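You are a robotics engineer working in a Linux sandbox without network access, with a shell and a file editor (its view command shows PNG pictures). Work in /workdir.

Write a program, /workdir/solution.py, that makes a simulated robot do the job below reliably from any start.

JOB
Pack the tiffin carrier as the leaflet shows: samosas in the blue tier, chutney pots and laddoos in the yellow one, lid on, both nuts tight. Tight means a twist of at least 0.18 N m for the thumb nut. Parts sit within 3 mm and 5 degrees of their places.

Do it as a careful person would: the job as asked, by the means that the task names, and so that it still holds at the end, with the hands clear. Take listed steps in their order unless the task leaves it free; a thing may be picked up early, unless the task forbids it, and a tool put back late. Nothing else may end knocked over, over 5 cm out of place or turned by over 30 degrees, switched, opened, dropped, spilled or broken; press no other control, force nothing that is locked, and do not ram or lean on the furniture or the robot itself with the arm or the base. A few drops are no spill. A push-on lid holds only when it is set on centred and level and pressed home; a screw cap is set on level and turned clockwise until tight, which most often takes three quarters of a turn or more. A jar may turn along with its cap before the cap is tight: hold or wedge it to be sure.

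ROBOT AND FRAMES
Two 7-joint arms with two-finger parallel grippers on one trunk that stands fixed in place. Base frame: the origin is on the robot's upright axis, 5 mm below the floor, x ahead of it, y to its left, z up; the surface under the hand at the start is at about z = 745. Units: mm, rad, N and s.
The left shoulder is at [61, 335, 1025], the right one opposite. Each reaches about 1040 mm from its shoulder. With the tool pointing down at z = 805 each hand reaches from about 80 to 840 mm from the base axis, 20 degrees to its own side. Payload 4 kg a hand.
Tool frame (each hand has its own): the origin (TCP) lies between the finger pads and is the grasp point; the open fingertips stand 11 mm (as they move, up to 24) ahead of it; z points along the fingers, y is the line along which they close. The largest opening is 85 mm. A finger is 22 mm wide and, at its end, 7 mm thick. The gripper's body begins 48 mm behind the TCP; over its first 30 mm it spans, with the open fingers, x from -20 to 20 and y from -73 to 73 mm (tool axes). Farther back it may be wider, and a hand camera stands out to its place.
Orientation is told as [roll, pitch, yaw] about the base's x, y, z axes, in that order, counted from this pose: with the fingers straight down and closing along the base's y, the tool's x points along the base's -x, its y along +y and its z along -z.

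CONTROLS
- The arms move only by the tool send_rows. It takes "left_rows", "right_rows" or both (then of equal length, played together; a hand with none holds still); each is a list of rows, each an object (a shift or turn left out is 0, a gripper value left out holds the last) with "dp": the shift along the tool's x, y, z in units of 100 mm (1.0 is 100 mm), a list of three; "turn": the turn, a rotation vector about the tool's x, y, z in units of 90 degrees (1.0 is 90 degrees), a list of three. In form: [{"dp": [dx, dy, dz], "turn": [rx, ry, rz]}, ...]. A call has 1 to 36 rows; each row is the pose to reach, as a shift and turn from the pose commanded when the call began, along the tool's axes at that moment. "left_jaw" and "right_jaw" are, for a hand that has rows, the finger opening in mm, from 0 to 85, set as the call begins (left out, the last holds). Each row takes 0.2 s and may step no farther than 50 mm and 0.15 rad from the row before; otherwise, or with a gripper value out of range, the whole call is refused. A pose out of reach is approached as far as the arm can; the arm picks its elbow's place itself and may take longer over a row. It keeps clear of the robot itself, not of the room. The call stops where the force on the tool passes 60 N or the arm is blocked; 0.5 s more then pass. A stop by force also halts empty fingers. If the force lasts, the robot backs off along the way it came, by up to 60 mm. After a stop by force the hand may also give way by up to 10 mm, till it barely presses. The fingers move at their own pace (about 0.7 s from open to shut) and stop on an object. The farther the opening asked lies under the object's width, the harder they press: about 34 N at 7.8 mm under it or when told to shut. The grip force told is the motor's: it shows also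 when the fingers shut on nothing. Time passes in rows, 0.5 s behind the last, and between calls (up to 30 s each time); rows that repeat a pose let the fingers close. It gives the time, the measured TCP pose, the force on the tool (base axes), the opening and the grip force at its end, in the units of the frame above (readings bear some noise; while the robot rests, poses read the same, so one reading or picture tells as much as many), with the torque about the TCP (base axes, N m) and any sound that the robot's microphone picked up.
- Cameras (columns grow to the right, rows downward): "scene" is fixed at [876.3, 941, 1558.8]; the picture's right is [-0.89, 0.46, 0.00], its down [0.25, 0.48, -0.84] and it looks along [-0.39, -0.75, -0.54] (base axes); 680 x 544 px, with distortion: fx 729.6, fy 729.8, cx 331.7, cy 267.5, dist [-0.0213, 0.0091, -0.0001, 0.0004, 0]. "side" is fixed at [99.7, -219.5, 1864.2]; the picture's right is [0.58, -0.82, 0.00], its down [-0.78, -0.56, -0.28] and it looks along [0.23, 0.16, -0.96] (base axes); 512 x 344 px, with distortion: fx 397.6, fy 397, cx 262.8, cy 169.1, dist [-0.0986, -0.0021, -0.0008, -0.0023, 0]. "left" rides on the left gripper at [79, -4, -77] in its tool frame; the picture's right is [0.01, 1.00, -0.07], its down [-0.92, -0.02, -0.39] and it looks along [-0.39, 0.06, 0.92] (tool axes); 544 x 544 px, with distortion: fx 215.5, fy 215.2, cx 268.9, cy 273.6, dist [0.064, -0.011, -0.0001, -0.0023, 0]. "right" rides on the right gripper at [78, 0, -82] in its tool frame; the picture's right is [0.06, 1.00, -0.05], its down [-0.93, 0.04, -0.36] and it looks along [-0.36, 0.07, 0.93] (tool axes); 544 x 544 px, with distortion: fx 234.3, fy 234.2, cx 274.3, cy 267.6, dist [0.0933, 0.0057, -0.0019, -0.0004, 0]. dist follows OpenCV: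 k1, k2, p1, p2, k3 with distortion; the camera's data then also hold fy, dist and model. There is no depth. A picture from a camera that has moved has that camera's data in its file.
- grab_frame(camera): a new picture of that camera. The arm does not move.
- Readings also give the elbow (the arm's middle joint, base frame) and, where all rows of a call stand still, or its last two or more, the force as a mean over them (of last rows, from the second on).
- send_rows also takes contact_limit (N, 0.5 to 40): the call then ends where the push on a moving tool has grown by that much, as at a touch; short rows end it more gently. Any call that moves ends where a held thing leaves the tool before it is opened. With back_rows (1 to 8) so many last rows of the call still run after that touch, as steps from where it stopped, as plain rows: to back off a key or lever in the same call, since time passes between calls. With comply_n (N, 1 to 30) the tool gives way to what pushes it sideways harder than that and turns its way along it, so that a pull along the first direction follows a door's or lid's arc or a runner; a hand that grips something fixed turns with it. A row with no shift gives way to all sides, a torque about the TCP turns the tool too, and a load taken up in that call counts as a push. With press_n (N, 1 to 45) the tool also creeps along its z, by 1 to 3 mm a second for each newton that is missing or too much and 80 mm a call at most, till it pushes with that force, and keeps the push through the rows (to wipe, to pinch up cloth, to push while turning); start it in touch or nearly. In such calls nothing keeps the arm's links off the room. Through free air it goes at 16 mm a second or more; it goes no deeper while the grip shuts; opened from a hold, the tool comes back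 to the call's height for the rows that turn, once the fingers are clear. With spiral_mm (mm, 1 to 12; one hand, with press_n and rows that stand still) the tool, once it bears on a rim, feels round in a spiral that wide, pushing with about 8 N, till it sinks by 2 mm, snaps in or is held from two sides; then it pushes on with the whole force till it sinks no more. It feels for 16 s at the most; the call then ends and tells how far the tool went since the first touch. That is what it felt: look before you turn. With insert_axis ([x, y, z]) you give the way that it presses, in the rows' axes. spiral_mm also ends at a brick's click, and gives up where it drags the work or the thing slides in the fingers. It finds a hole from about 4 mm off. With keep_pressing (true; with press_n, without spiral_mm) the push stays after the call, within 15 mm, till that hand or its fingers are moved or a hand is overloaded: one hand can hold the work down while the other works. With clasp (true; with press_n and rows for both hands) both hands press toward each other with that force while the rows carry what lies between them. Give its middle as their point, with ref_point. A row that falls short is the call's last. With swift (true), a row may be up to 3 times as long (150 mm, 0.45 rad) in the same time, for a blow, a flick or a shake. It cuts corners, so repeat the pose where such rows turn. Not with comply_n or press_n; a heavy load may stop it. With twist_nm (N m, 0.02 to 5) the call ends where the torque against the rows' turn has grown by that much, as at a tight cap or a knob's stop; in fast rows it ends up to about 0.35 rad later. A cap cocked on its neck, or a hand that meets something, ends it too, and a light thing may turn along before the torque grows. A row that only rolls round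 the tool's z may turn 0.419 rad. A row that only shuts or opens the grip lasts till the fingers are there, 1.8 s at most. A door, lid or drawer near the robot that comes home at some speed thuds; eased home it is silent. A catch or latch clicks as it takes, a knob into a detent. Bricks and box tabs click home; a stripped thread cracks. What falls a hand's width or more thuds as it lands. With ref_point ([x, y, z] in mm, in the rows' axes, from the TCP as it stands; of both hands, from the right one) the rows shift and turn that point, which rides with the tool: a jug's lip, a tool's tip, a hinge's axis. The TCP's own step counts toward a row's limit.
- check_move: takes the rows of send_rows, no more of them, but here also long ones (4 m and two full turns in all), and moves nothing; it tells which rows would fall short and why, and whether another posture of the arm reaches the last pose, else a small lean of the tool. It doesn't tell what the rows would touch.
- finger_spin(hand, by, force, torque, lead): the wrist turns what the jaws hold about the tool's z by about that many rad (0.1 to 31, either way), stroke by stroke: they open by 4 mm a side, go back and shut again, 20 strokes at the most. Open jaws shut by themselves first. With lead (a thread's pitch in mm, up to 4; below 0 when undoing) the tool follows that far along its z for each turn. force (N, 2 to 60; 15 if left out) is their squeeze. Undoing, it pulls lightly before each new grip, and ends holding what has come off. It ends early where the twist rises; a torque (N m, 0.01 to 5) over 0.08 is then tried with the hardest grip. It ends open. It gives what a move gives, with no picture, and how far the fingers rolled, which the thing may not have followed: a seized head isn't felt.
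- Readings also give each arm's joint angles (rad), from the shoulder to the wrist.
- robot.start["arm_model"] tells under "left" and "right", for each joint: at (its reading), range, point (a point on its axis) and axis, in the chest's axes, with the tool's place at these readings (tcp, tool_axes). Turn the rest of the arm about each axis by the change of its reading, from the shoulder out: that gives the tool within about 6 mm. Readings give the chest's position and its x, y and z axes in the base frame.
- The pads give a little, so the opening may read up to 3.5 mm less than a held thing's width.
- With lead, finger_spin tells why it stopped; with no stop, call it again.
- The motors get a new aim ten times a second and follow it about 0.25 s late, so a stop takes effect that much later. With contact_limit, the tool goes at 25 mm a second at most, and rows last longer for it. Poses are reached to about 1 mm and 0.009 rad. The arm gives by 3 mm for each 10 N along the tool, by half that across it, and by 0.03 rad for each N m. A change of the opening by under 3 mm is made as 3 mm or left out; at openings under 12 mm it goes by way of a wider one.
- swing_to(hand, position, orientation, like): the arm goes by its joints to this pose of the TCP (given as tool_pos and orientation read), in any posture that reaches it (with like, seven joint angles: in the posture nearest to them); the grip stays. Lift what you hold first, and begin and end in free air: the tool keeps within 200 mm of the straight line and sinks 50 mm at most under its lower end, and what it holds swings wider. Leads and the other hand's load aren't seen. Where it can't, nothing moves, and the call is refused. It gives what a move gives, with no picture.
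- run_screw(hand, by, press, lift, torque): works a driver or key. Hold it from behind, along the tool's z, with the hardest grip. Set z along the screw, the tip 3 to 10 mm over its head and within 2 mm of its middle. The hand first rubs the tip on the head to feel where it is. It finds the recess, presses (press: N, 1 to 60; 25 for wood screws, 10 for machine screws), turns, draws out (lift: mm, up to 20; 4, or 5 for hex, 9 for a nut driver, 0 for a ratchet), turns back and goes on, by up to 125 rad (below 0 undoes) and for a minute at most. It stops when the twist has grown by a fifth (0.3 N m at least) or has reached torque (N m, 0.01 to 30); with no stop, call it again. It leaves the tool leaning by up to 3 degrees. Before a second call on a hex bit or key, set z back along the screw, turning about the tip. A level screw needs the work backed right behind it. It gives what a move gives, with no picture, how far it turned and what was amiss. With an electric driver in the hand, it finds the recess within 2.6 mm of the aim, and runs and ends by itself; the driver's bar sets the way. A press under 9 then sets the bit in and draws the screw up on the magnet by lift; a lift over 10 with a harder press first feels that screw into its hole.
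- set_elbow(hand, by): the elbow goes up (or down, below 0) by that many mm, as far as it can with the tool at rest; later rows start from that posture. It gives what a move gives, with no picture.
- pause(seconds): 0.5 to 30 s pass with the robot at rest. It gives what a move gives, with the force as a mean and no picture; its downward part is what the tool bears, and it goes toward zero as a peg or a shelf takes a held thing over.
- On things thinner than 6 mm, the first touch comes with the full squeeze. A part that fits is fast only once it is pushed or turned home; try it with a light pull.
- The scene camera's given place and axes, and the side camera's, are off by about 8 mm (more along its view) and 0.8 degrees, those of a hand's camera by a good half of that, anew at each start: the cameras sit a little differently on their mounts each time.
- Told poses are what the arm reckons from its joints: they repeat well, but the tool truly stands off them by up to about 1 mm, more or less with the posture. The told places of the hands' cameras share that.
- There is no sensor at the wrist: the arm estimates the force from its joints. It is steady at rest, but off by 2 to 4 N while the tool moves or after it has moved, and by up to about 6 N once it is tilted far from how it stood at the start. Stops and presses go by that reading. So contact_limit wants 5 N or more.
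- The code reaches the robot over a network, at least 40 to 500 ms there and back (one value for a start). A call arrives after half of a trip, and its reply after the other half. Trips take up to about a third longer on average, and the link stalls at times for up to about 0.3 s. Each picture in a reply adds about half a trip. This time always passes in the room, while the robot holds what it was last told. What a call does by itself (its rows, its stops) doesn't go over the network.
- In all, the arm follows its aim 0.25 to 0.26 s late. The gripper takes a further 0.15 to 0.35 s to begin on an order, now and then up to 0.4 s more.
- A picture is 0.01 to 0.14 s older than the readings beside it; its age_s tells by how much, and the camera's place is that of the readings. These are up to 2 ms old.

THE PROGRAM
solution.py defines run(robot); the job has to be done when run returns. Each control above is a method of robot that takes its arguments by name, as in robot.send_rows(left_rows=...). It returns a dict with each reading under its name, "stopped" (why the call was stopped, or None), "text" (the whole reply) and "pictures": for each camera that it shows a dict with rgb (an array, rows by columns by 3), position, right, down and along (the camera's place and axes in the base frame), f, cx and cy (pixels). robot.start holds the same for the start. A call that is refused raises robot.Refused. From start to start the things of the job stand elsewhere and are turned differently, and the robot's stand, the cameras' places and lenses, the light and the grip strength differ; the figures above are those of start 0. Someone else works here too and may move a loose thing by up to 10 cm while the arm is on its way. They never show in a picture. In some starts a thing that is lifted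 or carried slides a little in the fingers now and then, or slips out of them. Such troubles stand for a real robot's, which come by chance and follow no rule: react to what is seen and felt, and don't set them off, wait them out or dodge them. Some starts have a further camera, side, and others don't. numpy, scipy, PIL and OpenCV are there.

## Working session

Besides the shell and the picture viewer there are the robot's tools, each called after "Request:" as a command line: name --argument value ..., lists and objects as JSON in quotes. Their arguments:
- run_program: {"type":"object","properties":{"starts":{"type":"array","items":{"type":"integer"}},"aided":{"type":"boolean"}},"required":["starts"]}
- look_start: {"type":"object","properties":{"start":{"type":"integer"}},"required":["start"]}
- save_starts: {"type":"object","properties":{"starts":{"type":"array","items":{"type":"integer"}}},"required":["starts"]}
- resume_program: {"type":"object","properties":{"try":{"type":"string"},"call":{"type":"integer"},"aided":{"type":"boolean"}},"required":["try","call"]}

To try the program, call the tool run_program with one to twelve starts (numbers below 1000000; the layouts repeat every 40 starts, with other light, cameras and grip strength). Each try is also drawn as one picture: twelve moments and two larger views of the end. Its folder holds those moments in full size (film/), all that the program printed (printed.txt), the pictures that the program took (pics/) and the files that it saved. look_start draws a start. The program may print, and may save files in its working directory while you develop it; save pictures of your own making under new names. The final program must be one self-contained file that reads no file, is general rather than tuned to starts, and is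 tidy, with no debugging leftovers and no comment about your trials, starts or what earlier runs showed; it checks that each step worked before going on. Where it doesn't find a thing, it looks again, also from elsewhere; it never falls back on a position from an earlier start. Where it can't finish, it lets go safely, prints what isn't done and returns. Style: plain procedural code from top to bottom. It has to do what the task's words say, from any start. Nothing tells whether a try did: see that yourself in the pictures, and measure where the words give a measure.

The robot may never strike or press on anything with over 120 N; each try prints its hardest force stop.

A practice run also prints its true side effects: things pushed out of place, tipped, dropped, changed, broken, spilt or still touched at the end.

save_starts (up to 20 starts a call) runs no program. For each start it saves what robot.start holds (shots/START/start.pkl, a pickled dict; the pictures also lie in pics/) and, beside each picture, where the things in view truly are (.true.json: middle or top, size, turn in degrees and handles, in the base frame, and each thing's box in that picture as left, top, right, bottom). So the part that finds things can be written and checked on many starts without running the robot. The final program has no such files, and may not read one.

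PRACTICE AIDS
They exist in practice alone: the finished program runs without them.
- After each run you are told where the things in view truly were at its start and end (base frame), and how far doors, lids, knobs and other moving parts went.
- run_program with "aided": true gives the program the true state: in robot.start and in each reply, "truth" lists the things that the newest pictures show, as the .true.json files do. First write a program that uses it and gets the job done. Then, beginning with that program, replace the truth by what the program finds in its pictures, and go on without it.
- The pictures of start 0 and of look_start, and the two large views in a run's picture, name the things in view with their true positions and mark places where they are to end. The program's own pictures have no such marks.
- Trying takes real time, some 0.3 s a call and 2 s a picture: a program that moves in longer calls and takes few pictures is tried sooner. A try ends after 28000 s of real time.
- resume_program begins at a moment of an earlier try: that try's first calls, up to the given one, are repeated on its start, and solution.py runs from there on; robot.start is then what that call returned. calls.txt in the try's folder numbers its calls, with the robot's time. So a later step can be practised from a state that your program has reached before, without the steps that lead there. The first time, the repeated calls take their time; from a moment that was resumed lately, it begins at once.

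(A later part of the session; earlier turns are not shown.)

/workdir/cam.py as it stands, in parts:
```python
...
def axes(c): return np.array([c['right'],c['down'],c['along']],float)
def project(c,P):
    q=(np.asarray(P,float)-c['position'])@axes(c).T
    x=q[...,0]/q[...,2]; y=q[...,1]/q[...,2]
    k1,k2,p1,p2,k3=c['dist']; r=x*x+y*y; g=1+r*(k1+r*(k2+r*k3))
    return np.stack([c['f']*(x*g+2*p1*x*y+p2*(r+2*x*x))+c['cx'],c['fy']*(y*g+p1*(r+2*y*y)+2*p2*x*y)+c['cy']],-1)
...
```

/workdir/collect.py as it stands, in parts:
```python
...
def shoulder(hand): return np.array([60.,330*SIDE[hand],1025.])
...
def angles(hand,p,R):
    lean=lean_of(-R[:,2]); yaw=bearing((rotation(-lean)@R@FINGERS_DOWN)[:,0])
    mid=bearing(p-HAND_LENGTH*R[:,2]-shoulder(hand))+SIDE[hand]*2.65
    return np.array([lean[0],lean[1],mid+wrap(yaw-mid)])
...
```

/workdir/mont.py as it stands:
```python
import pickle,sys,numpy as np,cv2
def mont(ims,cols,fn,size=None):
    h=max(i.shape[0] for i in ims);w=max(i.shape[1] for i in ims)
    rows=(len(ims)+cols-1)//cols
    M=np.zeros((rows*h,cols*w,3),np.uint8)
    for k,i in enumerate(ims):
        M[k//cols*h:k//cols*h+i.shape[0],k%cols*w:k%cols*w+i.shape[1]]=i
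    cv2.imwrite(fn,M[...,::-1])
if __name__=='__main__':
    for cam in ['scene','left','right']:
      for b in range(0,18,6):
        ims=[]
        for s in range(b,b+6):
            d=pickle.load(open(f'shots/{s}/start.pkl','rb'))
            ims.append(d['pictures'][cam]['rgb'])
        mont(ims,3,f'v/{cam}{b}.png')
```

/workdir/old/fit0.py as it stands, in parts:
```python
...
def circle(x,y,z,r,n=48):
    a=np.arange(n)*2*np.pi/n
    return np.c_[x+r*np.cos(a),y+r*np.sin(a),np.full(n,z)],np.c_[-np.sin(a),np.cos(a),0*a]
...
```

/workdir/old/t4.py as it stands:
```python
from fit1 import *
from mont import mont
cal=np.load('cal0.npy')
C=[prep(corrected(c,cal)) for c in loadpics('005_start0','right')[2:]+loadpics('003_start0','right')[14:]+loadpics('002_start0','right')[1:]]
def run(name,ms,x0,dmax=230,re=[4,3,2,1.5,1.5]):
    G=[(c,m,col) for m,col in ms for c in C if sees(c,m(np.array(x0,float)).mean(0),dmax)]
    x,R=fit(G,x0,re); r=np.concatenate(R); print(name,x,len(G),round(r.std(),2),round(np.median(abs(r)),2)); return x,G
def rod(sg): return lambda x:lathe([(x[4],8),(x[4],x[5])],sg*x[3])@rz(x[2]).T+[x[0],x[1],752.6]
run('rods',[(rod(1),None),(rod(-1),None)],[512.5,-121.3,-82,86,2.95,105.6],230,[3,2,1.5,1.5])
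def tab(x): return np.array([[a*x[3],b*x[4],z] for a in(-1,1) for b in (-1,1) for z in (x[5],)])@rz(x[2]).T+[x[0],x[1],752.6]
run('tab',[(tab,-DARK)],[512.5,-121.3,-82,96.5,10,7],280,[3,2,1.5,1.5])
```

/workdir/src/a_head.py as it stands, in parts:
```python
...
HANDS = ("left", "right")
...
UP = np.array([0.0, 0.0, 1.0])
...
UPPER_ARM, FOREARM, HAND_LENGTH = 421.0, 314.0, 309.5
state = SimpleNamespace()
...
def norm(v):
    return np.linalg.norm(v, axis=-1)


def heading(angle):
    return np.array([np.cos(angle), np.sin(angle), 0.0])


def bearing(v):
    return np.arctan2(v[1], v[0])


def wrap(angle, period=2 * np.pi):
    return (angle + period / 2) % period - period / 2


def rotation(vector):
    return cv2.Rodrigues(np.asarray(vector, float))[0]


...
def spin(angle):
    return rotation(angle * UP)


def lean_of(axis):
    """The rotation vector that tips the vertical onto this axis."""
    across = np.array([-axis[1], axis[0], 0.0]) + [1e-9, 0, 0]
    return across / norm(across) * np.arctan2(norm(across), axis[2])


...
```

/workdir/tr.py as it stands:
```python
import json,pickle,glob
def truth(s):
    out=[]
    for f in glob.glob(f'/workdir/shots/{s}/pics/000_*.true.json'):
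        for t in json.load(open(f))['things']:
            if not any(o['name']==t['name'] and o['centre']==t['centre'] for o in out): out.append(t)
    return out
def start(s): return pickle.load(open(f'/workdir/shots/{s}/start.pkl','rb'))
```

```bash
cd /workdir; cat > data.py <<'EOF'
import pickle,glob,numpy as np
np.set_printoptions(precision=2,suppress=True,linewidth=170)
STARTS=[1,2,3,4,5,6,7,10,12,13,14,17]
def load(s): return pickle.load(open(glob.glob(f'/workdir/runs/01[12]_start{s}/pics.pkl')[0],'rb'))
EOF
python3 -c "
from data import *; from tr import *
exec(open('src/a_head.py').read()+open('collect.py').read())
for s in (6,12,16,9,11): print(s,start(s)['left_joint angles'],start(s)['right_joint angles'])
for s in (13,):
  for c in load(s):
    p,R=c['tool'];h=c['hand'];w=p-HAND_LENGTH*R[:,2]-shoulder(h);a=angles(h,p,R)
    print(h[0],c['name'],round(a[2]-bearing(w),2),round(norm(w)),c['joints'])
"
```

```text
6 [0.183, 0.325, 0.52, 1.646, -0.169, 1.216, -2.768] [0.705, 0.353, -0.082, 1.585, 0.03, 1.206, 2.349]
12 [0.384, 0.422, -0.316, 1.319, 0.129, 1.421, 2.447] [0.042, 0.607, 0.756, 1.319, -0.41, 1.37, -2.44]
16 [0.213, 0.309, 0.539, 1.553, -0.161, 1.325, -2.794] [0.77, 0.309, -0.003, 1.346, 0.002, 1.489, 2.37]
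9 [0.703, 0.342, -0.103, 1.487, 0.035, 1.314, 2.334] [0.456, 0.443, 1.103, 1.578, -0.403, 1.368, -2.45]
11 [0.229, 0.627, -0.496, 1.143, 0.284, 1.44, 2.463] [0.728, 0.548, 1.382, 1.677, -0.548, 1.381, -2.403]
l survey 0.29 556 [-0.194, 0.333, -0.543, 1.428, 0.173, 1.429, 2.688]
l survey 0.28 698 [0.045, 0.801, -0.468, 0.63, 0.337, 1.759, 2.726]
l survey 0.57 705 [0.354, 0.829, -0.457, 0.572, 0.339, 1.785, 2.443]
l survey 0.82 650 [0.492, 0.63, -0.501, 0.967, 0.286, 1.607, 2.149]
l cal -0.14 537 [-0.457, 0.798, -0.97, 1.503, 0.147, 1.094, 2.962]
l cal 1.49 516 [0.195, 0.534, -0.471, 1.592, 0.269, 1.084, 1.421]
l cal 3.39 447 [1.468, 0.394, 0.363, 1.871, 0.414, 1.031, -0.405]
l cal 3.52 456 [0.504, 0.367, 0.485, 1.845, -0.66, 1.182, 0.051]
l cal 5.1 531 [1.203, 0.595, 0.771, 1.571, -0.442, 1.157, -1.574]
l blue 0.52 576 [0.311, 0.667, -0.298, 1.349, 0.202, 1.155, 2.47]
l blue 1.36 587 [0.286, 0.794, -0.054, 1.304, 0.042, 1.047, 1.754]
l pot 0.53 434 [0.469, 0.363, -0.454, 1.894, 0.199, 0.925, 2.412]
l pot 1.31 440 [0.48, 0.517, -0.161, 1.881, 0.117, 0.754, 1.726]
l laddoo 0.52 509 [0.407, 0.525, -0.401, 1.625, 0.23, 1.04, 2.416]
l laddoo 1.34 515 [0.421, 0.651, -0.101, 1.609, 0.077, 0.883, 1.737]
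l nut 0.53 394 [0.154, 0.255, -0.384, 2.035, 0.126, 0.869, 2.478]
l nut 1.28 396 [0.169, 0.433, -0.066, 2.037, 0.044, 0.674, 1.817]
r survey -0.05 551 [-0.798, 0.525, -1.239, 1.442, 0.494, 1.522, 2.623]
r survey -0.08 689 [-0.302, 0.862, -1.0, 0.702, 0.717, 1.805, 2.754]
r survey -0.44 692 [0.075, 0.867, -0.97, 0.675, 0.705, 1.806, 2.412]
r survey -0.61 588 [-0.087, 0.597, -1.114, 1.279, 0.529, 1.569, 2.096]
r cal 0.2 502 [-0.846, 0.949, -1.356, 1.634, 0.473, 1.136, 2.69]
r cal -1.47 475 [-0.229, 0.515, -0.796, 1.744, 0.417, 1.059, 1.274]
r cal -3.46 414 [1.101, 0.318, 0.005, 1.976, 0.539, 1.087, -0.627]
r cal -3.47 420 [0.178, 0.271, 0.34, 1.965, -0.59, 1.124, 0.052]
r cal -5.12 489 [1.068, 0.489, 0.745, 1.73, -0.368, 1.068, -1.62]
r frame -0.49 516 [0.148, 0.532, -0.34, 1.599, 0.199, 1.044, 2.48]
r frame -2.49 499 [0.471, 0.466, 0.152, 1.677, -0.079, 1.005, 0.731]
r frame -4.62 505 [0.843, 0.536, 0.667, 1.667, -0.374, 1.068, -1.133]
r lid -0.53 368 [-0.185, 0.162, 0.113, 2.131, -0.03, 0.85, 2.644]
r lid -1.26 367 [-0.264, 0.391, 0.379, 2.143, -0.232, 0.648, 2.126]
r yellow -0.52 551 [-0.248, 0.581, 0.11, 1.471, -0.065, 1.093, 2.677]
r yellow -1.35 560 [-0.276, 0.752, 0.372, 1.435, -0.298, 1.014, 2.019]
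r samosa -0.53 432 [0.604, 0.333, -0.272, 1.908, 0.11, 0.92, 2.499]
r samosa -1.3 434 [0.576, 0.499, -0.012, 1.909, 0.003, 0.735, 1.84]
r nut -0.52 578 [0.091, 0.649, -0.047, 1.346, 0.03, 1.15, 2.602]
r nut -1.36 588 [0.066, 0.798, 0.201, 1.307, -0.164, 1.056, 1.899]
```

```bash
cd /workdir; grep -h -i -n "def \|lathe" old/t3.py old/t4.py | cut -c1-260 | head -30; python3 -c "
from data import *; from cam import *; from mont import mont
ims=[]
for s in STARTS:
  for kind in ('laddoo','frame'):
    cs=[c for c in load(s) if c['name']==kind][:2]
    for c in cs:
        T=[t for t in c['truth'] if kind in t['name']]
        t=min(T,key=lambda t:np.linalg.norm(np.array(t['centre'])-c['position']))
        u,v=project(c,t['centre']); d=np.linalg.norm(np.array(t['centre'])-c['position']); r=int((32 if kind=='laddoo' else 175)*c['f']/d)
        if s in (1,2,5,13,14,17): ims.append(cv2.resize(cv2.getRectSubPix(c['rgb'],(2*r,2*r),(u,v)),(250,250),interpolation=cv2.INTER_CUBIC))
mont(ims,8,'v/a.png')
from tr import *
for s in (0,2,6,13): print([(t['name'][:6],t['size'],t['tilt']) for t in truth(s) if 'lad' in t['name'] or 'frame' in t['name'] or 'board' in t['name']])
"
```

```text
5:def run(name,ms,x0,dmax=230,re=[4,3,2,1.5,1.5]):
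8:def draw(x,G,idx,r=50,z=4):
18:def tri(R,r,z,R2=None): return np.vstack([lathe([(r,z)],q*np.cos(a),q*np.sin(a),24) for a,q in zip(np.radians([90,210,330]),[R2 or R,R,R])])
20:def sam(x): return np.vstack([tri(x[3],x[4],x[5],x[12]),tri(x[3],x[4],x[6],x[12]),tri(x[7],x[8],0),tri(x[9],x[10],20.7)])@rz(x[2]).T+[x[0],x[1],752.6]
25:def pot(x): return lathe([(x[2],0),(x[3],x[4]),(x[3],x[5]),(x[6],31.4)])+[x[0],x[1],752.6]
27:def lad(x): return lathe([(x[2],0),(x[3],3),(x[4],8),(x[5],13),(x[6],18),(x[7],23),(x[8],27.5),(x[9],30.8)])+[x[0],x[1],752.6]
30:def ear(sg,k,th=0): return lambda x:lathe([(x[k],x[3])]+([(x[k],x[7])] if th else []),sg*x[4])@rz(x[2]).T+[x[0],x[1],752.6]
34:run('liddisc',[(lambda x:lathe([(x[2],x[3])],n=96)+[x[0],x[1],752.6],-DARK)],[548,97,75.5,10],280)
35:run('framedisc',[(lambda x:lathe([(x[2],x[3])],n=96)+[x[0],x[1],752.6],-DARK)],[513,-122,75.5,5],300)
36:run('handle',[(lambda x:(lathe([(x[3],-x[4]),(x[3],x[4])])[:,[0,2,1]]+[0,0,x[5]])@rz(x[2]).T+[x[0],x[1],752.6],DARK)],[548,97,-47,5.5,22,33.5],280)
39:run('ring',[(lambda x:lathe([(x[2],x[3])],x[0],x[1])@rz(84).T+[365.56,-421.36,752.6],np.array([0,0,1])),(lambda x:lathe([(x[4],x[3])],x[0],x[1])@rz(84).T+[365.56,-421.36,752.6],np.array([0,0,-1]))],[30,30,24,9,21],210,[2,1.5,1.5])
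5:def run(name,ms,x0,dmax=230,re=[4,3,2,1.5,1.5]):
8:def rod(sg): return lambda x:lathe([(x[4],8),(x[4],x[5])],sg*x[3])@rz(x[2]).T+[x[0],x[1],752.6]
10:def tab(x): return np.array([[a*x[3],b*x[4],z] for a in(-1,1) for b in (-1,1) for z in (x[5],)])@rz(x[2]).T+[x[0],x[1],752.6]
[('tiffin', [193.0, 151.0, 106.0], 0), ('laddoo', [36.0, 36.0, 31.0], 0), ('laddoo', [36.0, 36.0, 31.0], 0), ('grey p', [762.0, 335.0, 8.0], 0)]
[('tiffin', [194.0, 152.0, 106.0], 0), ('laddoo', [36.0, 36.0, 31.0], 0), ('laddoo', [36.0, 36.0, 31.0], 140), ('grey p', [778.0, 343.0, 8.0], 0)]
[('tiffin', [193.0, 151.0, 106.0], 0), ('laddoo', [36.0, 36.0, 31.0], 139), ('laddoo', [36.0, 36.0, 31.0], 0), ('grey p', [780.0, 341.0, 7.0], 0)]
[('tiffin', [194.0, 152.0, 107.0], 0), ('laddoo', [36.0, 36.0, 31.0], 0), ('laddoo', [36.0, 36.0, 31.0], 0), ('grey p', [766.0, 333.0, 8.0], 0)]
```

View /workdir/v/a.png

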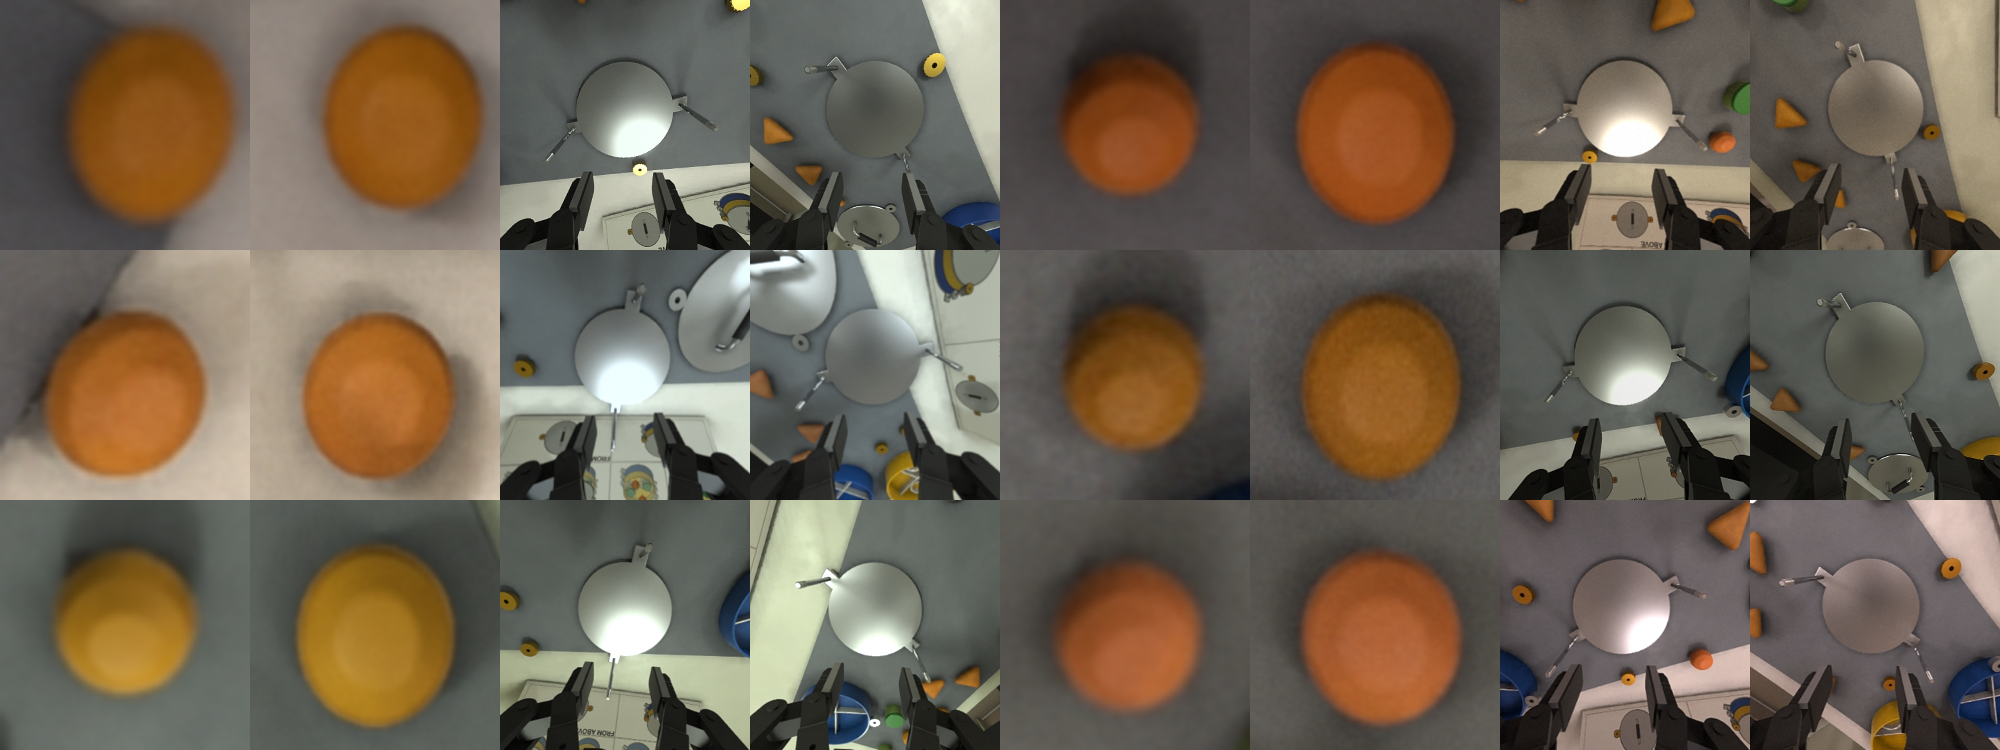

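```bash
cd /workdir; cat > src/b_shapes.py <<'EOF'


# ---------------------------------------------------------------- the parts' shapes

ROD_SPAN, ROD_TOP = 86.0, 105.6
TIER_RADIUS, TIER_INSIDE, TIER_HEIGHT, TIER_FLOOR, DIVIDER_TOP = 75.4, 71.6, 39.8, 4.1, 16.6
QUARTER_RADIUS = {"samosa": 42.2, "pot": 43.35, "laddoo": 43.0}
SEAT = {"frame": 0.0, "blue": 7.2, "yellow": 47.0, "lid": 86.7, "nut": 92.4}
EAR_UNDERSIDE = {"blue": 28.2, "yellow": 28.2, "lid": 0.0}
COUNT = {"blue": 1, "yellow": 1, "lid": 1, "frame": 1, "pot": 2, "samosa": 4, "laddoo": 2, "nut": 2}
TIERS = ("blue", "yellow")
LARGE = ("blue", "yellow", "lid", "frame")

WARM = np.array([0.7, 0.3, -1.0], np.float32)
GREEN = np.array([-1.0, 2.0, -1.0], np.float32)
BLUE = np.array([-1.0, 0.0, 1.0], np.float32)
DARK = np.full(3, -0.6, np.float32)


def lathe(profile, x=0.0, y=0.0, sides=36):
    a = np.arange(sides) * 2 * np.pi / sides
    return np.vstack([np.c_[x + r * np.cos(a), y + r * np.sin(a), np.full(sides, z)] for r, z in profile])


def box(x, y, z):
    return np.array([[a, b, c] for a in x for b in y for c in z], float)


def tier_shape(colour, rings):
    parts = [(lathe([(TIER_RADIUS, 1), (TIER_RADIUS, TIER_HEIGHT)], sides=90), colour),
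             (box((-70, 70), (-1.35, 1.35), (TIER_FLOOR, DIVIDER_TOP)), -colour),
             (box((-1.35, 1.35), (-70, 70), (TIER_FLOOR, DIVIDER_TOP)), -colour)]
    surface = [lathe([(TIER_RADIUS, TIER_HEIGHT), (TIER_INSIDE, TIER_HEIGHT)], sides=72),
               np.linspace([-70, 0, DIVIDER_TOP], [70, 0, DIVIDER_TOP], 36),
               np.linspace([0, -70, DIVIDER_TOP], [0, 70, DIVIDER_TOP], 36)]
    for side in (-1, 1):
        ear = lathe([(11.3, 37.8)], side * ROD_SPAN)
        parts += [(ear, None), (lathe([(3.65, 37.8)], side * ROD_SPAN), None)]
        surface.append(ear[::3])
        if rings:
            parts.append((lathe([(23.8, TIER_FLOOR), (23.8, 13)], side * 30.65, side * 30.65), -colour))
    return SimpleNamespace(parts=parts, surface=np.vstack(surface), radius=TIER_RADIUS, height=TIER_HEIGHT,
                           waist=25.0, period=np.pi)


def frame_shape():
    parts = [(lathe([(75.5, SEAT["blue"])], sides=90), None)]
    surface = [parts[0][0]]
    for side in (-1, 1):
        x = side * ROD_SPAN
        parts += [(box((side * 75, side * 96), (-9.8, 9.8), (SEAT["blue"],)), None),
                  (lathe([(2.9, SEAT["blue"]), (2.9, ROD_TOP)], x, sides=18), None)]
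        surface += [parts[-2][0], lathe([(2.9, z) for z in (30, 55, 80, ROD_TOP)], x, sides=6)]
    return SimpleNamespace(parts=parts, surface=np.vstack(surface), radius=75.5, height=SEAT["blue"],
                           waist=SEAT["blue"], period=np.pi)


def lid_shape():
    handle = lathe([(6.35, -22.65), (6.35, 22.65)], sides=18)[:, [0, 2, 1]] + 32.3 * UP
    parts = [(lathe([(75.2, 5.65)], sides=90), None), (handle, DARK)]
    surface = [parts[0][0], box((-5, 5), np.linspace(-34, 34, 9), (38,))]
    for side in (-1, 1):
        ear = lathe([(11.3, 5.65)], side * ROD_SPAN)
        parts += [(ear, None), (lathe([(3.65, 5.65)], side * ROD_SPAN), None)]
        surface.append(ear[::3])
    return SimpleNamespace(parts=parts, surface=np.vstack(surface), radius=75.2, height=5.65, waist=5.65,
                           period=np.pi)


def samosa_shape():
    layers = ((17.5, 1.7, 0), (22.5, 5.3, 8.7), (22.5, 5.3, 12.2), (17.5, 1.7, 20.7))
    body = np.vstack([lathe([(r, z)], *core * heading(a)[:2], sides=18)
                      for core, r, z in layers for a in np.radians([0, 120, 240])])
    sides = lathe([(16.5, 12), (10, 20.7)], sides=6)
    return SimpleNamespace(parts=[(body, WARM)], surface=np.vstack([body[108::3], sides]), radius=20.0,
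                           height=20.7, waist=10.4, period=2 * np.pi / 3)


def round_shape(profile, colour, waist, marks=()):
    return SimpleNamespace(parts=[(lathe(profile), colour), *marks], surface=lathe(profile, sides=14),
                           radius=max(profile)[0], height=profile[-1][1], waist=waist, period=0.0)


# parts: convex pieces whose outlines show in pictures, each with the colour that marks its inside;
# surface: points that the gripper has to keep clear of; period: the turn after which it looks alike.
SHAPES = {
    "blue": tier_shape(BLUE, rings=False),
    "yellow": tier_shape(WARM, rings=True),
    "frame": frame_shape(),
    "lid": lid_shape(),
    "samosa": samosa_shape(),
    "pot": round_shape([(19.4, 0), (20.8, 26), (20.8, 30.6), (20.0, 31.4)], GREEN, 18.0),
    "laddoo": round_shape([(10, 0), (16, 5), (17.9, 13.5), (15.5, 23.5), (8, 29.8), (1, 30.8)], WARM, 14.5),
    "nut": round_shape([(12.8, 0), (12.8, 14)], WARM, 7.0, [(lathe([(3.05, 14)]), DARK)]),
}


def make_thing(kind, p, R):
    return SimpleNamespace(kind=kind, p=np.array(p, float), R=np.array(R, float), score=0.0, packed=False)


def at(thing, local):
    """Points of a thing's nominal shape in the base frame."""
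    return thing.p + state.scale * np.asarray(local, float) @ thing.R.T


def middle(thing):
    return at(thing, SHAPES[thing.kind].waist * UP)


def tilt(thing):
    return norm(lean_of(thing.R[:, 2]))


def apart(p, q):
    """The distance as seen from above."""
    return norm((p - q)[..., :2])


def the(kind):
    return next(t for t in state.things if t.kind == kind)


def fingertip(opening):
    """How far the fingertips stand ahead of the TCP."""
    return np.interp(opening, [12, 26, 36, 45, 55, 70, 85], [24, 23.6, 22.8, 21.7, 19.8, 15.9, 10.7])
EOF
cat > src/c_vision.py <<'EOF'


# ---------------------------------------------------------------- pictures

def make_picture(hand, data, tool, opening):
    """A white-balanced picture with its camera and a mask of what the gripper leaves free."""
    image = data["rgb"].astype(np.float32)
    if hand not in state.white:
        pixels = image[:300:4, ::4].reshape(-1, 3) + 1
        state.white[hand] = np.median(pixels / pixels.mean(1, keepdims=True), 0)
    pic = SimpleNamespace(hand=hand, data=data, image=cv2.GaussianBlur(image / state.white[hand], (0, 0), 0.7),
                          free=np.ones(image.shape[:2], np.uint8))
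    mount_camera(pic)
    p, R = tool
    tip, half = fingertip(opening), opening / 2
    for side in (-1, 1):
        finger = np.vstack([box((-12, 12), (half - 0.5, half + 9), (tip + 2,)),
                            box((-14, 14), (half - 0.5, half + 17), (tip - 40,))])
        link = np.vstack([box((-16, 16), (half + 8, half + 32), (tip - 34,)), box((-20, 20), (5, 85), (-55,))])
        for piece in (finger, link):
            blank_out(pic, p + (piece * [1, side, 1]) @ R.T)
    pic.free[int(project(pic, p + R @ [0, 0, -28])[1]):] = 0
    pic.free[:4] = pic.free[:, :4] = pic.free[:, -4:] = 0
    return pic


def mount_camera(pic):
    """Sets the camera's place: the told one, corrected by the calibration."""
    correction = state.correction[pic.hand]
    told = np.array([pic.data["right"], pic.data["down"], pic.data["along"]], float)
    pic.position = np.asarray(pic.data["position"], float) + correction[:3] @ told
    pic.axes = rotation(correction[3:]).T @ told


def project(pic, points):
    q = (points - pic.position) @ pic.axes.T
    depth = np.maximum(q[..., 2], 0.4 * norm(q[..., :2]) + 1e-6)
    x, y = q[..., 0] / depth, q[..., 1] / depth
    k1, k2, p1, p2, k3 = pic.data["dist"]
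    r = x * x + y * y
    gain = 1 + np.polyval([k3, k2, k1, 0], np.minimum(r, 3.0))
    u = x * gain + 2 * p1 * x * y + p2 * (r + 2 * x * x)
    v = y * gain + p1 * (r + 2 * y * y) + 2 * p2 * x * y
    return np.stack([pic.data["f"] * u + pic.data["cx"], pic.data["fy"] * v + pic.data["cy"]], -1)


def blank_out(pic, points):
    cv2.fillConvexPoly(pic.free, cv2.convexHull(project(pic, points).round().astype(np.int32)), 0)


def sample(image, pixels, interpolation):
    pixels = pixels.astype(np.float32)
    return cv2.remap(image, pixels[..., 0], pixels[..., 1], interpolation)


def in_view(pic, points):
    rays = points - pic.position
    free = sample(pic.free, np.array(project(pic, points), ndmin=3), cv2.INTER_NEAREST).reshape(points.shape[:-1])
    return (free > 0) & (rays @ pic.axes[2] > 0.55 * norm(rays))


def hidden_by(cover, pic, points):
    """Which points a tier's wall or the lid hides from the camera."""
    height = SHAPES[cover.kind].height
    q = (points - cover.p) @ cover.R / state.scale
    ray = (pic.position - points) @ cover.R
    ray = ray[:, :2] / np.maximum(ray[:, 2:], 1)
    low, high = np.maximum(-q[:, 2], 0), height - q[:, 2]
    nearest = np.clip(-(q[:, :2] * ray).sum(1) / ((ray * ray).sum(1) + 1e-9), low, high)
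    behind = norm(q[:, :2] + ray * nearest[:, None]) < TIER_RADIUS - 1
    if cover.kind in TIERS:
        inside = (norm(q[:, :2]) < TIER_INSIDE + 1) & (q[:, 2] > 0)
        behind = np.where(inside, norm(q[:, :2] + ray * high[:, None]) > TIER_INSIDE - 1, behind)
    return behind & (high > 0.5)


# ---------------------------------------------------------------- fitting shapes to edges

def outline(thing, pic):
    """The visible points of a thing's outlines, their outward normals in the picture and their parts."""
    points, normals, parts = [], [], []
    for number, (local, _) in enumerate(SHAPES[thing.kind].parts):
        corners = at(thing, local)
        pixels = project(pic, corners)
        i = cv2.convexHull(pixels.astype(np.float32), returnPoints=False)[:, 0]
        j = np.roll(i, -1)
        sides = pixels[j] - pixels[i]
        lengths = norm(sides) + 1e-9
        ends = np.cumsum(lengths)
        count = int(np.clip(ends[-1] / 3, 6 if number else 20, 60 if number else 120))
        along = (np.arange(count) + 0.5) * ends[-1] / count
        k = np.searchsorted(ends, along)
        share = ((ends[k] - along) / lengths[k])[:, None]
        points.append(corners[i[k]] * share + corners[j[k]] * (1 - share))
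        normals.append(sides[k, ::-1] * [1, -1] / lengths[k, None])
        parts.append(np.full(count, number))
    points, normals, parts = np.vstack(points), np.vstack(normals), np.concatenate(parts)
    seen = in_view(pic, points)
    for cover in [thing] + [t for t in state.things if t.kind != thing.kind and t is not state.held]:
        if cover.kind in TIERS + ("lid",) and apart(cover.p, thing.p) < 250:
            seen &= ~hidden_by(cover, pic, points)
    return points[seen], normals[seen], parts[seen]


def find_edges(thing, pic, reach):
    """Looks across the outlines for edges. Gives points, normals, parts, offsets in px and which were found."""
    points, normals, parts = outline(thing, pic)
    if not len(points):
        return points, normals, parts, np.zeros(0), np.zeros(0, bool)
    steps = np.arange(-np.ceil(2 * reach) - 2, np.ceil(2 * reach) + 3) / 2
    profile = sample(pic.image, project(pic, points)[:, None] + steps[:, None] * normals[:, None], cv2.INTER_CUBIC)
    change = profile[:, :-2] - profile[:, 2:]
    strength = norm(change)
    for number, (_, colour) in enumerate(SHAPES[thing.kind].parts):
        if colour is not None:
            strength[parts == number] = change[parts == number] @ colour
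    rows = np.arange(len(points))
    peaks = (strength[:, 1:-1] >= strength[:, :-2]) & (strength[:, 1:-1] >= strength[:, 2:])
    k = np.argmax(strength[:, 1:-1] * peaks * (1 - 0.4 * (steps[2:-2] / steps[-3]) ** 2), 1)
    before, peak, after = strength[rows, k], strength[rows, k + 1], strength[rows, k + 2]
    found = peaks[rows, k] & (peak > 4.5)
    offsets = steps[k + 2] + found * 0.25 * (before - after) / np.minimum(before - 2 * peak + after, -1e-6)
    return points, normals, parts, offsets, found


def pixels_per_mm(pic, point):
    return pic.data["f"] / max((point - pic.position) @ pic.axes[2], 40)


def shows(pic, thing):
    return in_view(pic, at(thing, SHAPES[thing.kind].parts[0][0])).mean() > 0.25


def edge_equations(thing, pic, reach):
    """The edges' offsets, and how they change with the thing's pose, the scale and the camera's mount."""
    reach = max(1.5, reach * pixels_per_mm(pic, thing.p))
    points, normals, _, offsets, found = find_edges(thing, pic, reach)
    points, normals = points[found], normals[found]
    slope = ((project(pic, points + 0.1 * np.eye(3)[:, None]) - project(pic, points)) * normals).sum(2).T / 0.1
    jacobian = np.c_[slope, np.cross(points - middle(thing), slope), (slope * (points - thing.p)).sum(1),
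                     -slope @ pic.axes.T, -np.cross(points - pic.position, slope) @ pic.axes.T]
    return jacobian, offsets[found], max(0.4, reach / 4)


def fit(things, pics, reaches, shift=(20, 20, 5), tipping=1e-4, turning=0.5, calibrate=False):
    """Moves the things onto their edges, searched for within each of the reaches (mm) in turn.

    shift, tipping and turning say how far the given poses may be off. With calibrate, the parts'
    scale and the cameras' mounts are adjusted too.
    """
    n = 6 * len(things)
    spread = np.r_[np.tile([*shift, tipping, tipping, turning], len(things)),
                   np.r_[0.03, np.tile([4, 4, 4, 0.015, 0.015, 0.015], 2)] * (1 if calibrate else 1e-6)]
    total = np.zeros(n + 13)
    pairs = [(i, t, pic) for i, t in enumerate(things) for pic in pics if shows(pic, t)]
    for reach in reaches:
        blocks = [(np.r_[6 * i:6 * i + 6, n, n + 1 + 6 * HANDS.index(pic.hand) + np.arange(6)],
                   *edge_equations(t, pic, reach)) for i, t, pic in pairs]
        step = np.zeros(n + 13)
        for softening in (3, 2, 1.4, 1, 1):
            lhs, rhs = np.diag(spread ** -2.0), -total / spread ** 2
            for columns, jacobian, offsets, width in blocks:
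                weighted = jacobian.T / (1 + ((offsets - jacobian @ step[columns]) / (width * softening)) ** 2)
                weighted /= (2 * width) ** 2
                lhs[np.ix_(columns, columns)] += weighted @ jacobian
                rhs[columns] += weighted @ offsets
            step = spread * np.linalg.solve(lhs * np.outer(spread, spread), rhs * spread)
        total += step
        for thing, change in zip(things, step[:n].reshape(-1, 6)):
            centre = middle(thing) + change[:3]
            thing.R = rotation(change[3:]) @ thing.R
            thing.p = thing.p + centre - middle(thing)
        if calibrate:
            state.scale *= 1 + step[n]
            for hand, change in zip(HANDS, step[n + 1:].reshape(2, 6)):
                state.correction[hand] = state.correction[hand] + change
            for pic in pics:
                mount_camera(pic)


def agreement(thing, pics, slack=0.7):
    """The share of a thing's visible outlines that lie on edges; its body and its details count alike."""
    hits, counts = np.zeros(2), np.zeros(2)
    for pic in pics:
        if shows(pic, thing):
            width = max(0.8, slack * pixels_per_mm(pic, thing.p))
            _, _, parts, offsets, found = find_edges(thing, pic, 2 * width)
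            detail = (parts > 0) & (thing.kind in LARGE)
            hits += np.bincount(detail, found * np.exp(-0.5 * (offsets / width) ** 2), 2)
            counts += np.bincount(detail, minlength=2)
    shares = hits / np.maximum(counts, 25)
    return shares.mean() if thing.kind in LARGE else shares[0]


# ---------------------------------------------------------------- finding things

MAP_STEP = 2.0
GOOD_FIT = {"blue": 0.5, "yellow": 0.5, "frame": 0.45, "lid": 0.45, "samosa": 0.6, "pot": 0.55, "laddoo": 0.6,
            "nut": 0.55}


def disc(radius, size):
    y, x = np.mgrid[-size:size + 1, -size:size + 1]
    return np.clip(radius - np.hypot(x, y) + 0.5, 0, 1).astype(np.float32)


def likeness(kind, pics, grid):
    """For each point of a level grid, how much it looks like the middle of such a thing."""
    colour = SHAPES[kind].parts[0][1]
    radius = SHAPES[kind].radius * state.scale / MAP_STEP
    size = int(radius) + 6
    total, views = 0, 0
    for pic in pics:
        seen = cv2.erode(in_view(pic, grid).astype(np.float32), np.ones((3, 3)))
        plan = sample(pic.image, project(pic, grid), cv2.INTER_LINEAR)
        if colour is None:
            down, across = np.gradient(plan.mean(2))
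            edge = across + 1j * down
            total = total + seen * edge ** 2 / (np.abs(edge) ** 2 + 9)
        else:
            total = total + seen * np.clip(plan @ colour / (plan.max(2) + 15), 0, 0.5) * 2
        views = views + seen
    mean = total / np.maximum(views, 1)
    if colour is None:
        y, x = np.mgrid[-size:size + 1, -size:size + 1]
        ring = disc(radius + 1.5, size) - disc(radius - 1.5, size)
        ring = ring / ring.sum() * np.exp(2j * np.arctan2(y, x))
        return 2 * (cv2.filter2D(mean.real, -1, ring.real) + cv2.filter2D(mean.imag, -1, ring.imag))
    inner = disc(radius, size)
    ring = disc(radius + 5, size) - inner
    return cv2.filter2D(mean, -1, inner / inner.sum() - ring / ring.sum())


def candidates(kind, pics, centre, extent, most):
    """The likeliest places of such things on the board, within extent of a centre."""
    xs, ys = (np.arange(-e, e, MAP_STEP) + c for c, e in zip(centre, extent))
    lift = SHAPES[kind].waist * state.scale
    grid = np.stack(np.broadcast_arrays(xs[None], ys[:, None], state.board + lift), -1)
    value = likeness(kind, pics, grid).astype(np.float32)
    peaks = (value >= cv2.dilate(value, np.ones((17, 17)))) & (value > 0.18)
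    return (grid[peaks] - lift * UP)[np.argsort(-value[peaks])[:most]]


def fit_level(kind, p, pics):
    """Fits a thing that stands level near p, turned in any way."""
    period = SHAPES[kind].period
    turns = np.arange(0, period, 0.06 if kind in LARGE else 0.26) if period else [0.0]
    guesses = [make_thing(kind, p, spin(a)) for a in turns]
    pics = sorted((pic for pic in pics if shows(pic, guesses[0])), key=lambda pic: norm(pic.position - p))[:6]
    thing = max(guesses, key=lambda t: agreement(t, pics[:4], 2.5))
    fit([thing], pics, (8, 5, 3, 2, 1.5))
    thing.score = agreement(thing, pics)
    return thing


def overlaps(a, b):
    return apart(middle(a), middle(b)) < 0.75 * (SHAPES[a.kind].radius + SHAPES[b.kind].radius)


def detect(kinds, pics):
    """Adds to the known things the missing ones of these kinds that the pictures show."""
    found = []
    for kind in kinds:
        for p in candidates(kind, pics, (570, -50), (420, 620), 2 * COUNT[kind] + (3 if kind in LARGE else 14)):
            if not any(overlaps(make_thing(kind, p, np.eye(3)), t) for t in state.things):
                found.append(fit_level(kind, p, pics))
    state.found = found
    for thing in sorted(found, key=lambda t: -t.score):
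        if thing.score > GOOD_FIT[thing.kind] and missing(thing.kind) and not any(overlaps(thing, t) for t in state.things):
            state.things.append(thing)


def missing(kind):
    return COUNT[kind] - sum(t.kind == kind for t in state.things)
EOF
cat > dev.py <<'EOF'
from data import *
import time,sys
from mont import mont
for f in sorted(glob.glob('/workdir/src/[a-y]_*.py')): exec(compile(open(f).read(),f,'exec'))
NAMES={'tiffin frame':'frame','blue tier':'blue','yellow tier':'yellow','samosa':'samosa','chutney pot':'pot','laddoo':'laddoo','tiffin lid':'lid','thumb nut':'nut'}
def reset():
    state.__dict__.update(white={},correction={h:np.zeros(6) for h in HANDS},scale=1.02,board=750.,things=[],held=None)
def mk(c):
    p=make_picture(c['hand'],c,c['tool'],c['jaw']); p.name=c.get('name'); return p
def err(t,T):
    H={'frame':105.6,'lid':39}.get(t.kind,SHAPES[t.kind].height)
    c=at(t,[5.6 if t.kind=='samosa' else 0,0,H/2]); best=None
    for q in T:
        if NAMES.get(q['name'])!=t.kind: continue
        cc=np.array(q['centre'],float); y=np.radians(q['yaw']); c=at(t,[0,0,H/2])
        if t.kind=='samosa': y+=np.pi/2; cc-=5.65*state.scale*heading(y)
        per=SHAPES[t.kind].period
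        e=np.r_[c-cc,np.degrees(wrap(bearing(t.R[:,0])-y,per)) if per else 0,np.degrees(tilt(t)),q['tilt']]
        if best is None or norm(e[:3])<norm(best[:3]): best=e
    return best if best is not None else np.full(6,999.)
def draw(pic,things,z=1,crop=None,reach=1.5):
    im=pic.data['rgb'].copy(); im[pic.free==0]=im[pic.free==0]//2+np.uint8([40,0,0])
    im=cv2.resize(im,None,fx=z,fy=z,interpolation=cv2.INTER_CUBIC)
    for t in things:
        P,n,k,o,f=find_edges(t,pic,reach)
        for (u,v),ff,oo in zip((project(pic,P)+.5)*z-.5,f,o):
            cv2.circle(im,(int(round(u)),int(round(v))),0 if z<2 else 1,(0,255,0) if ff and abs(oo)<.8 else (255,0,255),-1)
    if crop:
        u,v=(project(pic,middle(things[0]))+.5)*z; im=cv2.getRectSubPix(im,(crop,crop),(float(int(u))+.5,float(int(v))+.5))
    return im
EOF
cat > t1.py <<'EOF'
from dev import *
from tr import truth
for s in map(int,sys.argv[1:]):
    reset(); t0=time.time(); P=[mk(c) for c in load(s)]; T=truth(s)
    sv=[p for p in P if p.name=='survey']; al=[p for p in P if p.name in('survey','cal')]
    for kind in ('blue','yellow','pot','samosa'):
        for p in candidates(kind,sv,(570,-50),(420,620),8):
            if missing(kind) and not any(overlaps(make_thing(kind,p,np.eye(3)),t) for t in state.things):
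                near=sorted((q for q in sv if in_view(q,p[None])[0]),key=lambda q:norm(q.position-p))[:1]
                t=fit_level(kind,p,near)
                if t.score>GOOD_FIT[kind]: state.things.append(t)
    n0=len(state.things)
    fit(state.things,sv,(14,10,6),calibrate=True); fit(state.things,al,(10,7,4,3,2),calibrate=True)
    state.board=np.median([t.p[2] for t in state.things]); state.things=[]; t1=time.time()
    detect(LARGE,al); F=state.found; detect(('pot','samosa','laddoo','nut'),al); F+=state.found
    fit(state.things,al,(3,2,1.5,1.5),calibrate=True)
    state.board=np.median([t.p[2] for t in state.things])
    fr=[q for q in T if 'frame' in q['name']][0]
    print('start',s,'first',n0,'n',len(state.things),'scale %.3f true %.3f'%(state.scale,fr['size'][0]/192.6),'board %.1f'%state.board,fr['foot_top_z'][0],'t %.1f %.1f'%(t1-t0,time.time()-t1),*[c*[1,1,1,1e3,1e3,1e3] for c in state.correction.values()])
    print('  '+' | '.join('%s %.2f %s'%(t.kind[:3],t.score,' '.join('%.1f'%v for v in err(t,T)[:4])) for t in state.things))
    print('   rejected',[(t.kind[:3],round(t.score,2),int(norm(err(t,T)[:3]))) for t in sorted(F,key=lambda t:-t.score) if not any(t is k for k in state.things)][:5])
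    pickle.dump(dict(state.__dict__),open(f'v/state{s}.pkl','wb'))
EOF
python3 t1.py 1 2 3 | sed 's/np.float64//g'
```

```text
start 1 first 6 n 12 scale 1.044 true 1.044 board 755.5 756.0 t 3.0 15.7 [-6.24  2.13 -5.75 -3.93  2.41 -6.79] [ 1.35 -3.08 -0.17  2.69  2.93  1.92]
  lid 0.66 0.1 0.4 -0.5 -0.0 | fra 0.46 0.2 -0.0 0.5 0.1 | sam 0.95 -0.4 0.9 -0.6 0.3 | sam 0.95 0.6 0.0 -0.4 0.3 | sam 0.94 -0.6 0.1 -0.7 -0.2 | sam 0.93 0.3 0.3 -0.7 -0.3 | pot 0.88 -0.3 0.6 -0.5 0.0 | pot 0.86 0.3 0.3 -0.1 0.0 | lad 0.78 0.7 0.6 -1.1 0.0 | lad 0.72 -0.1 1.1 -1.3 0.0 | nut 0.69 -0.0 0.0 -0.2 0.0 | nut 0.58 -0.1 -0.2 0.3 0.0
   rejected [('lad', (0.5), 191), ('fra', (0.49), 290), ('lad', (0.48), 171), ('sam', (0.44), 238), ('sam', (0.4), 257)]
start 2 first 8 n 11 scale 1.004 true 1.007 board 741.2 741.0 t 2.5 13.4 [-1.36  0.79 -5.17 -1.91  4.58  4.94] [ 1.17  0.57  2.11  3.78 -5.87  6.14]
  lid 0.80 0.2 -0.2 -2.1 -0.2 | fra 0.72 0.6 -0.4 1.0 -0.0 | sam 0.89 -0.2 -0.1 -0.3 -0.5 | sam 0.89 1.0 0.6 -0.4 0.1 | pot 0.88 1.3 0.6 0.0 0.0 | sam 0.86 0.3 -0.1 -0.5 0.2 | pot 0.86 0.4 1.0 -0.1 0.0 | sam 0.84 0.6 -0.2 -0.7 0.1 | lad 0.83 1.5 0.5 -0.2 0.0 | lad 0.77 0.8 -0.5 2.4 0.0 | nut 0.61 0.1 0.9 0.8 0.0
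   rejected [('fra', (0.58), 362), ('nut', (0.51), 1), ('lid', (0.48), 362), ('lid', (0.43), 688), ('fra', (0.41), 343)]
start 3 first 5 n 10 scale 1.029 true 1.028 board 756.5 757.0 t 2.5 13.0 [ -1.14  -0.31 -14.6   -4.85  -3.24  -4.16] [ 1.36  0.53 -2.42 -0.86  7.57  3.16]
  lid 0.77 0.5 0.7 -0.9 0.2 | fra 0.54 -0.2 -0.4 0.4 0.2 | sam 0.93 -0.4 -0.5 0.3 0.2 | lad 0.93 -0.5 0.6 -0.8 0.0 | sam 0.91 -0.0 -0.2 0.1 -0.0 | pot 0.91 -0.2 0.5 -0.4 0.0 | lad 0.89 0.5 0.2 -0.8 0.0 | sam 0.89 0.1 -0.3 0.4 0.1 | pot 0.88 0.1 1.2 -0.3 0.0 | nut 0.59 0.8 -0.3 -0.0 0.0
   rejected [('fra', (0.58), 253), ('lad', (0.5), 440), ('nut', (0.5), 1), ('fra', (0.47), 306), ('lid', (0.46), 550)]
```

```bash
cd /workdir; cat > t2.py <<'EOF'
from dev import *
from tr import truth
s=3; state.__dict__.update(pickle.load(open(f'v/state{s}.pkl','rb'))); P=[mk(c) for c in load(s)]; T=truth(s)
al=[p for p in P if p.name in('survey','cal')]
for k in TIERS:
    for p in candidates(k,al,(570,-50),(420,620),3):
        t=fit_level(k,p,al); print(k,p,t.score,err(t,T)); state.things.append(t)
mont([draw(P[i],state.things) for i in (0,4,6)]+[draw(p,state.things) for p in P if p.name in ('blue','frame')][:3],3,'v/a.png')
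EOF
python3 t2.py
```

```text
blue [ 532.   -444.    756.52] 0.07125552324343548 [  1.69 -47.97  -3.15 -36.59   0.     0.  ]
blue [ 520.   -374.    756.52] 0.09457460900795227 [-10.76  17.48  -0.03 -14.8    0.     0.  ]
yellow [ 342.   -452.    756.52] 0.1063212385729615 [-21.8  -60.89   0.11 -38.83   0.     0.  ]
yellow [ 370.   -346.    756.52] 0.09556809077081928 [10.46 48.66 -0.1  69.73  0.    0.  ]
yellow [ 366.   -370.    756.52] 0.09381646785647996 [ 7.04 21.64 -1.16 21.57  0.    0.  ]
```

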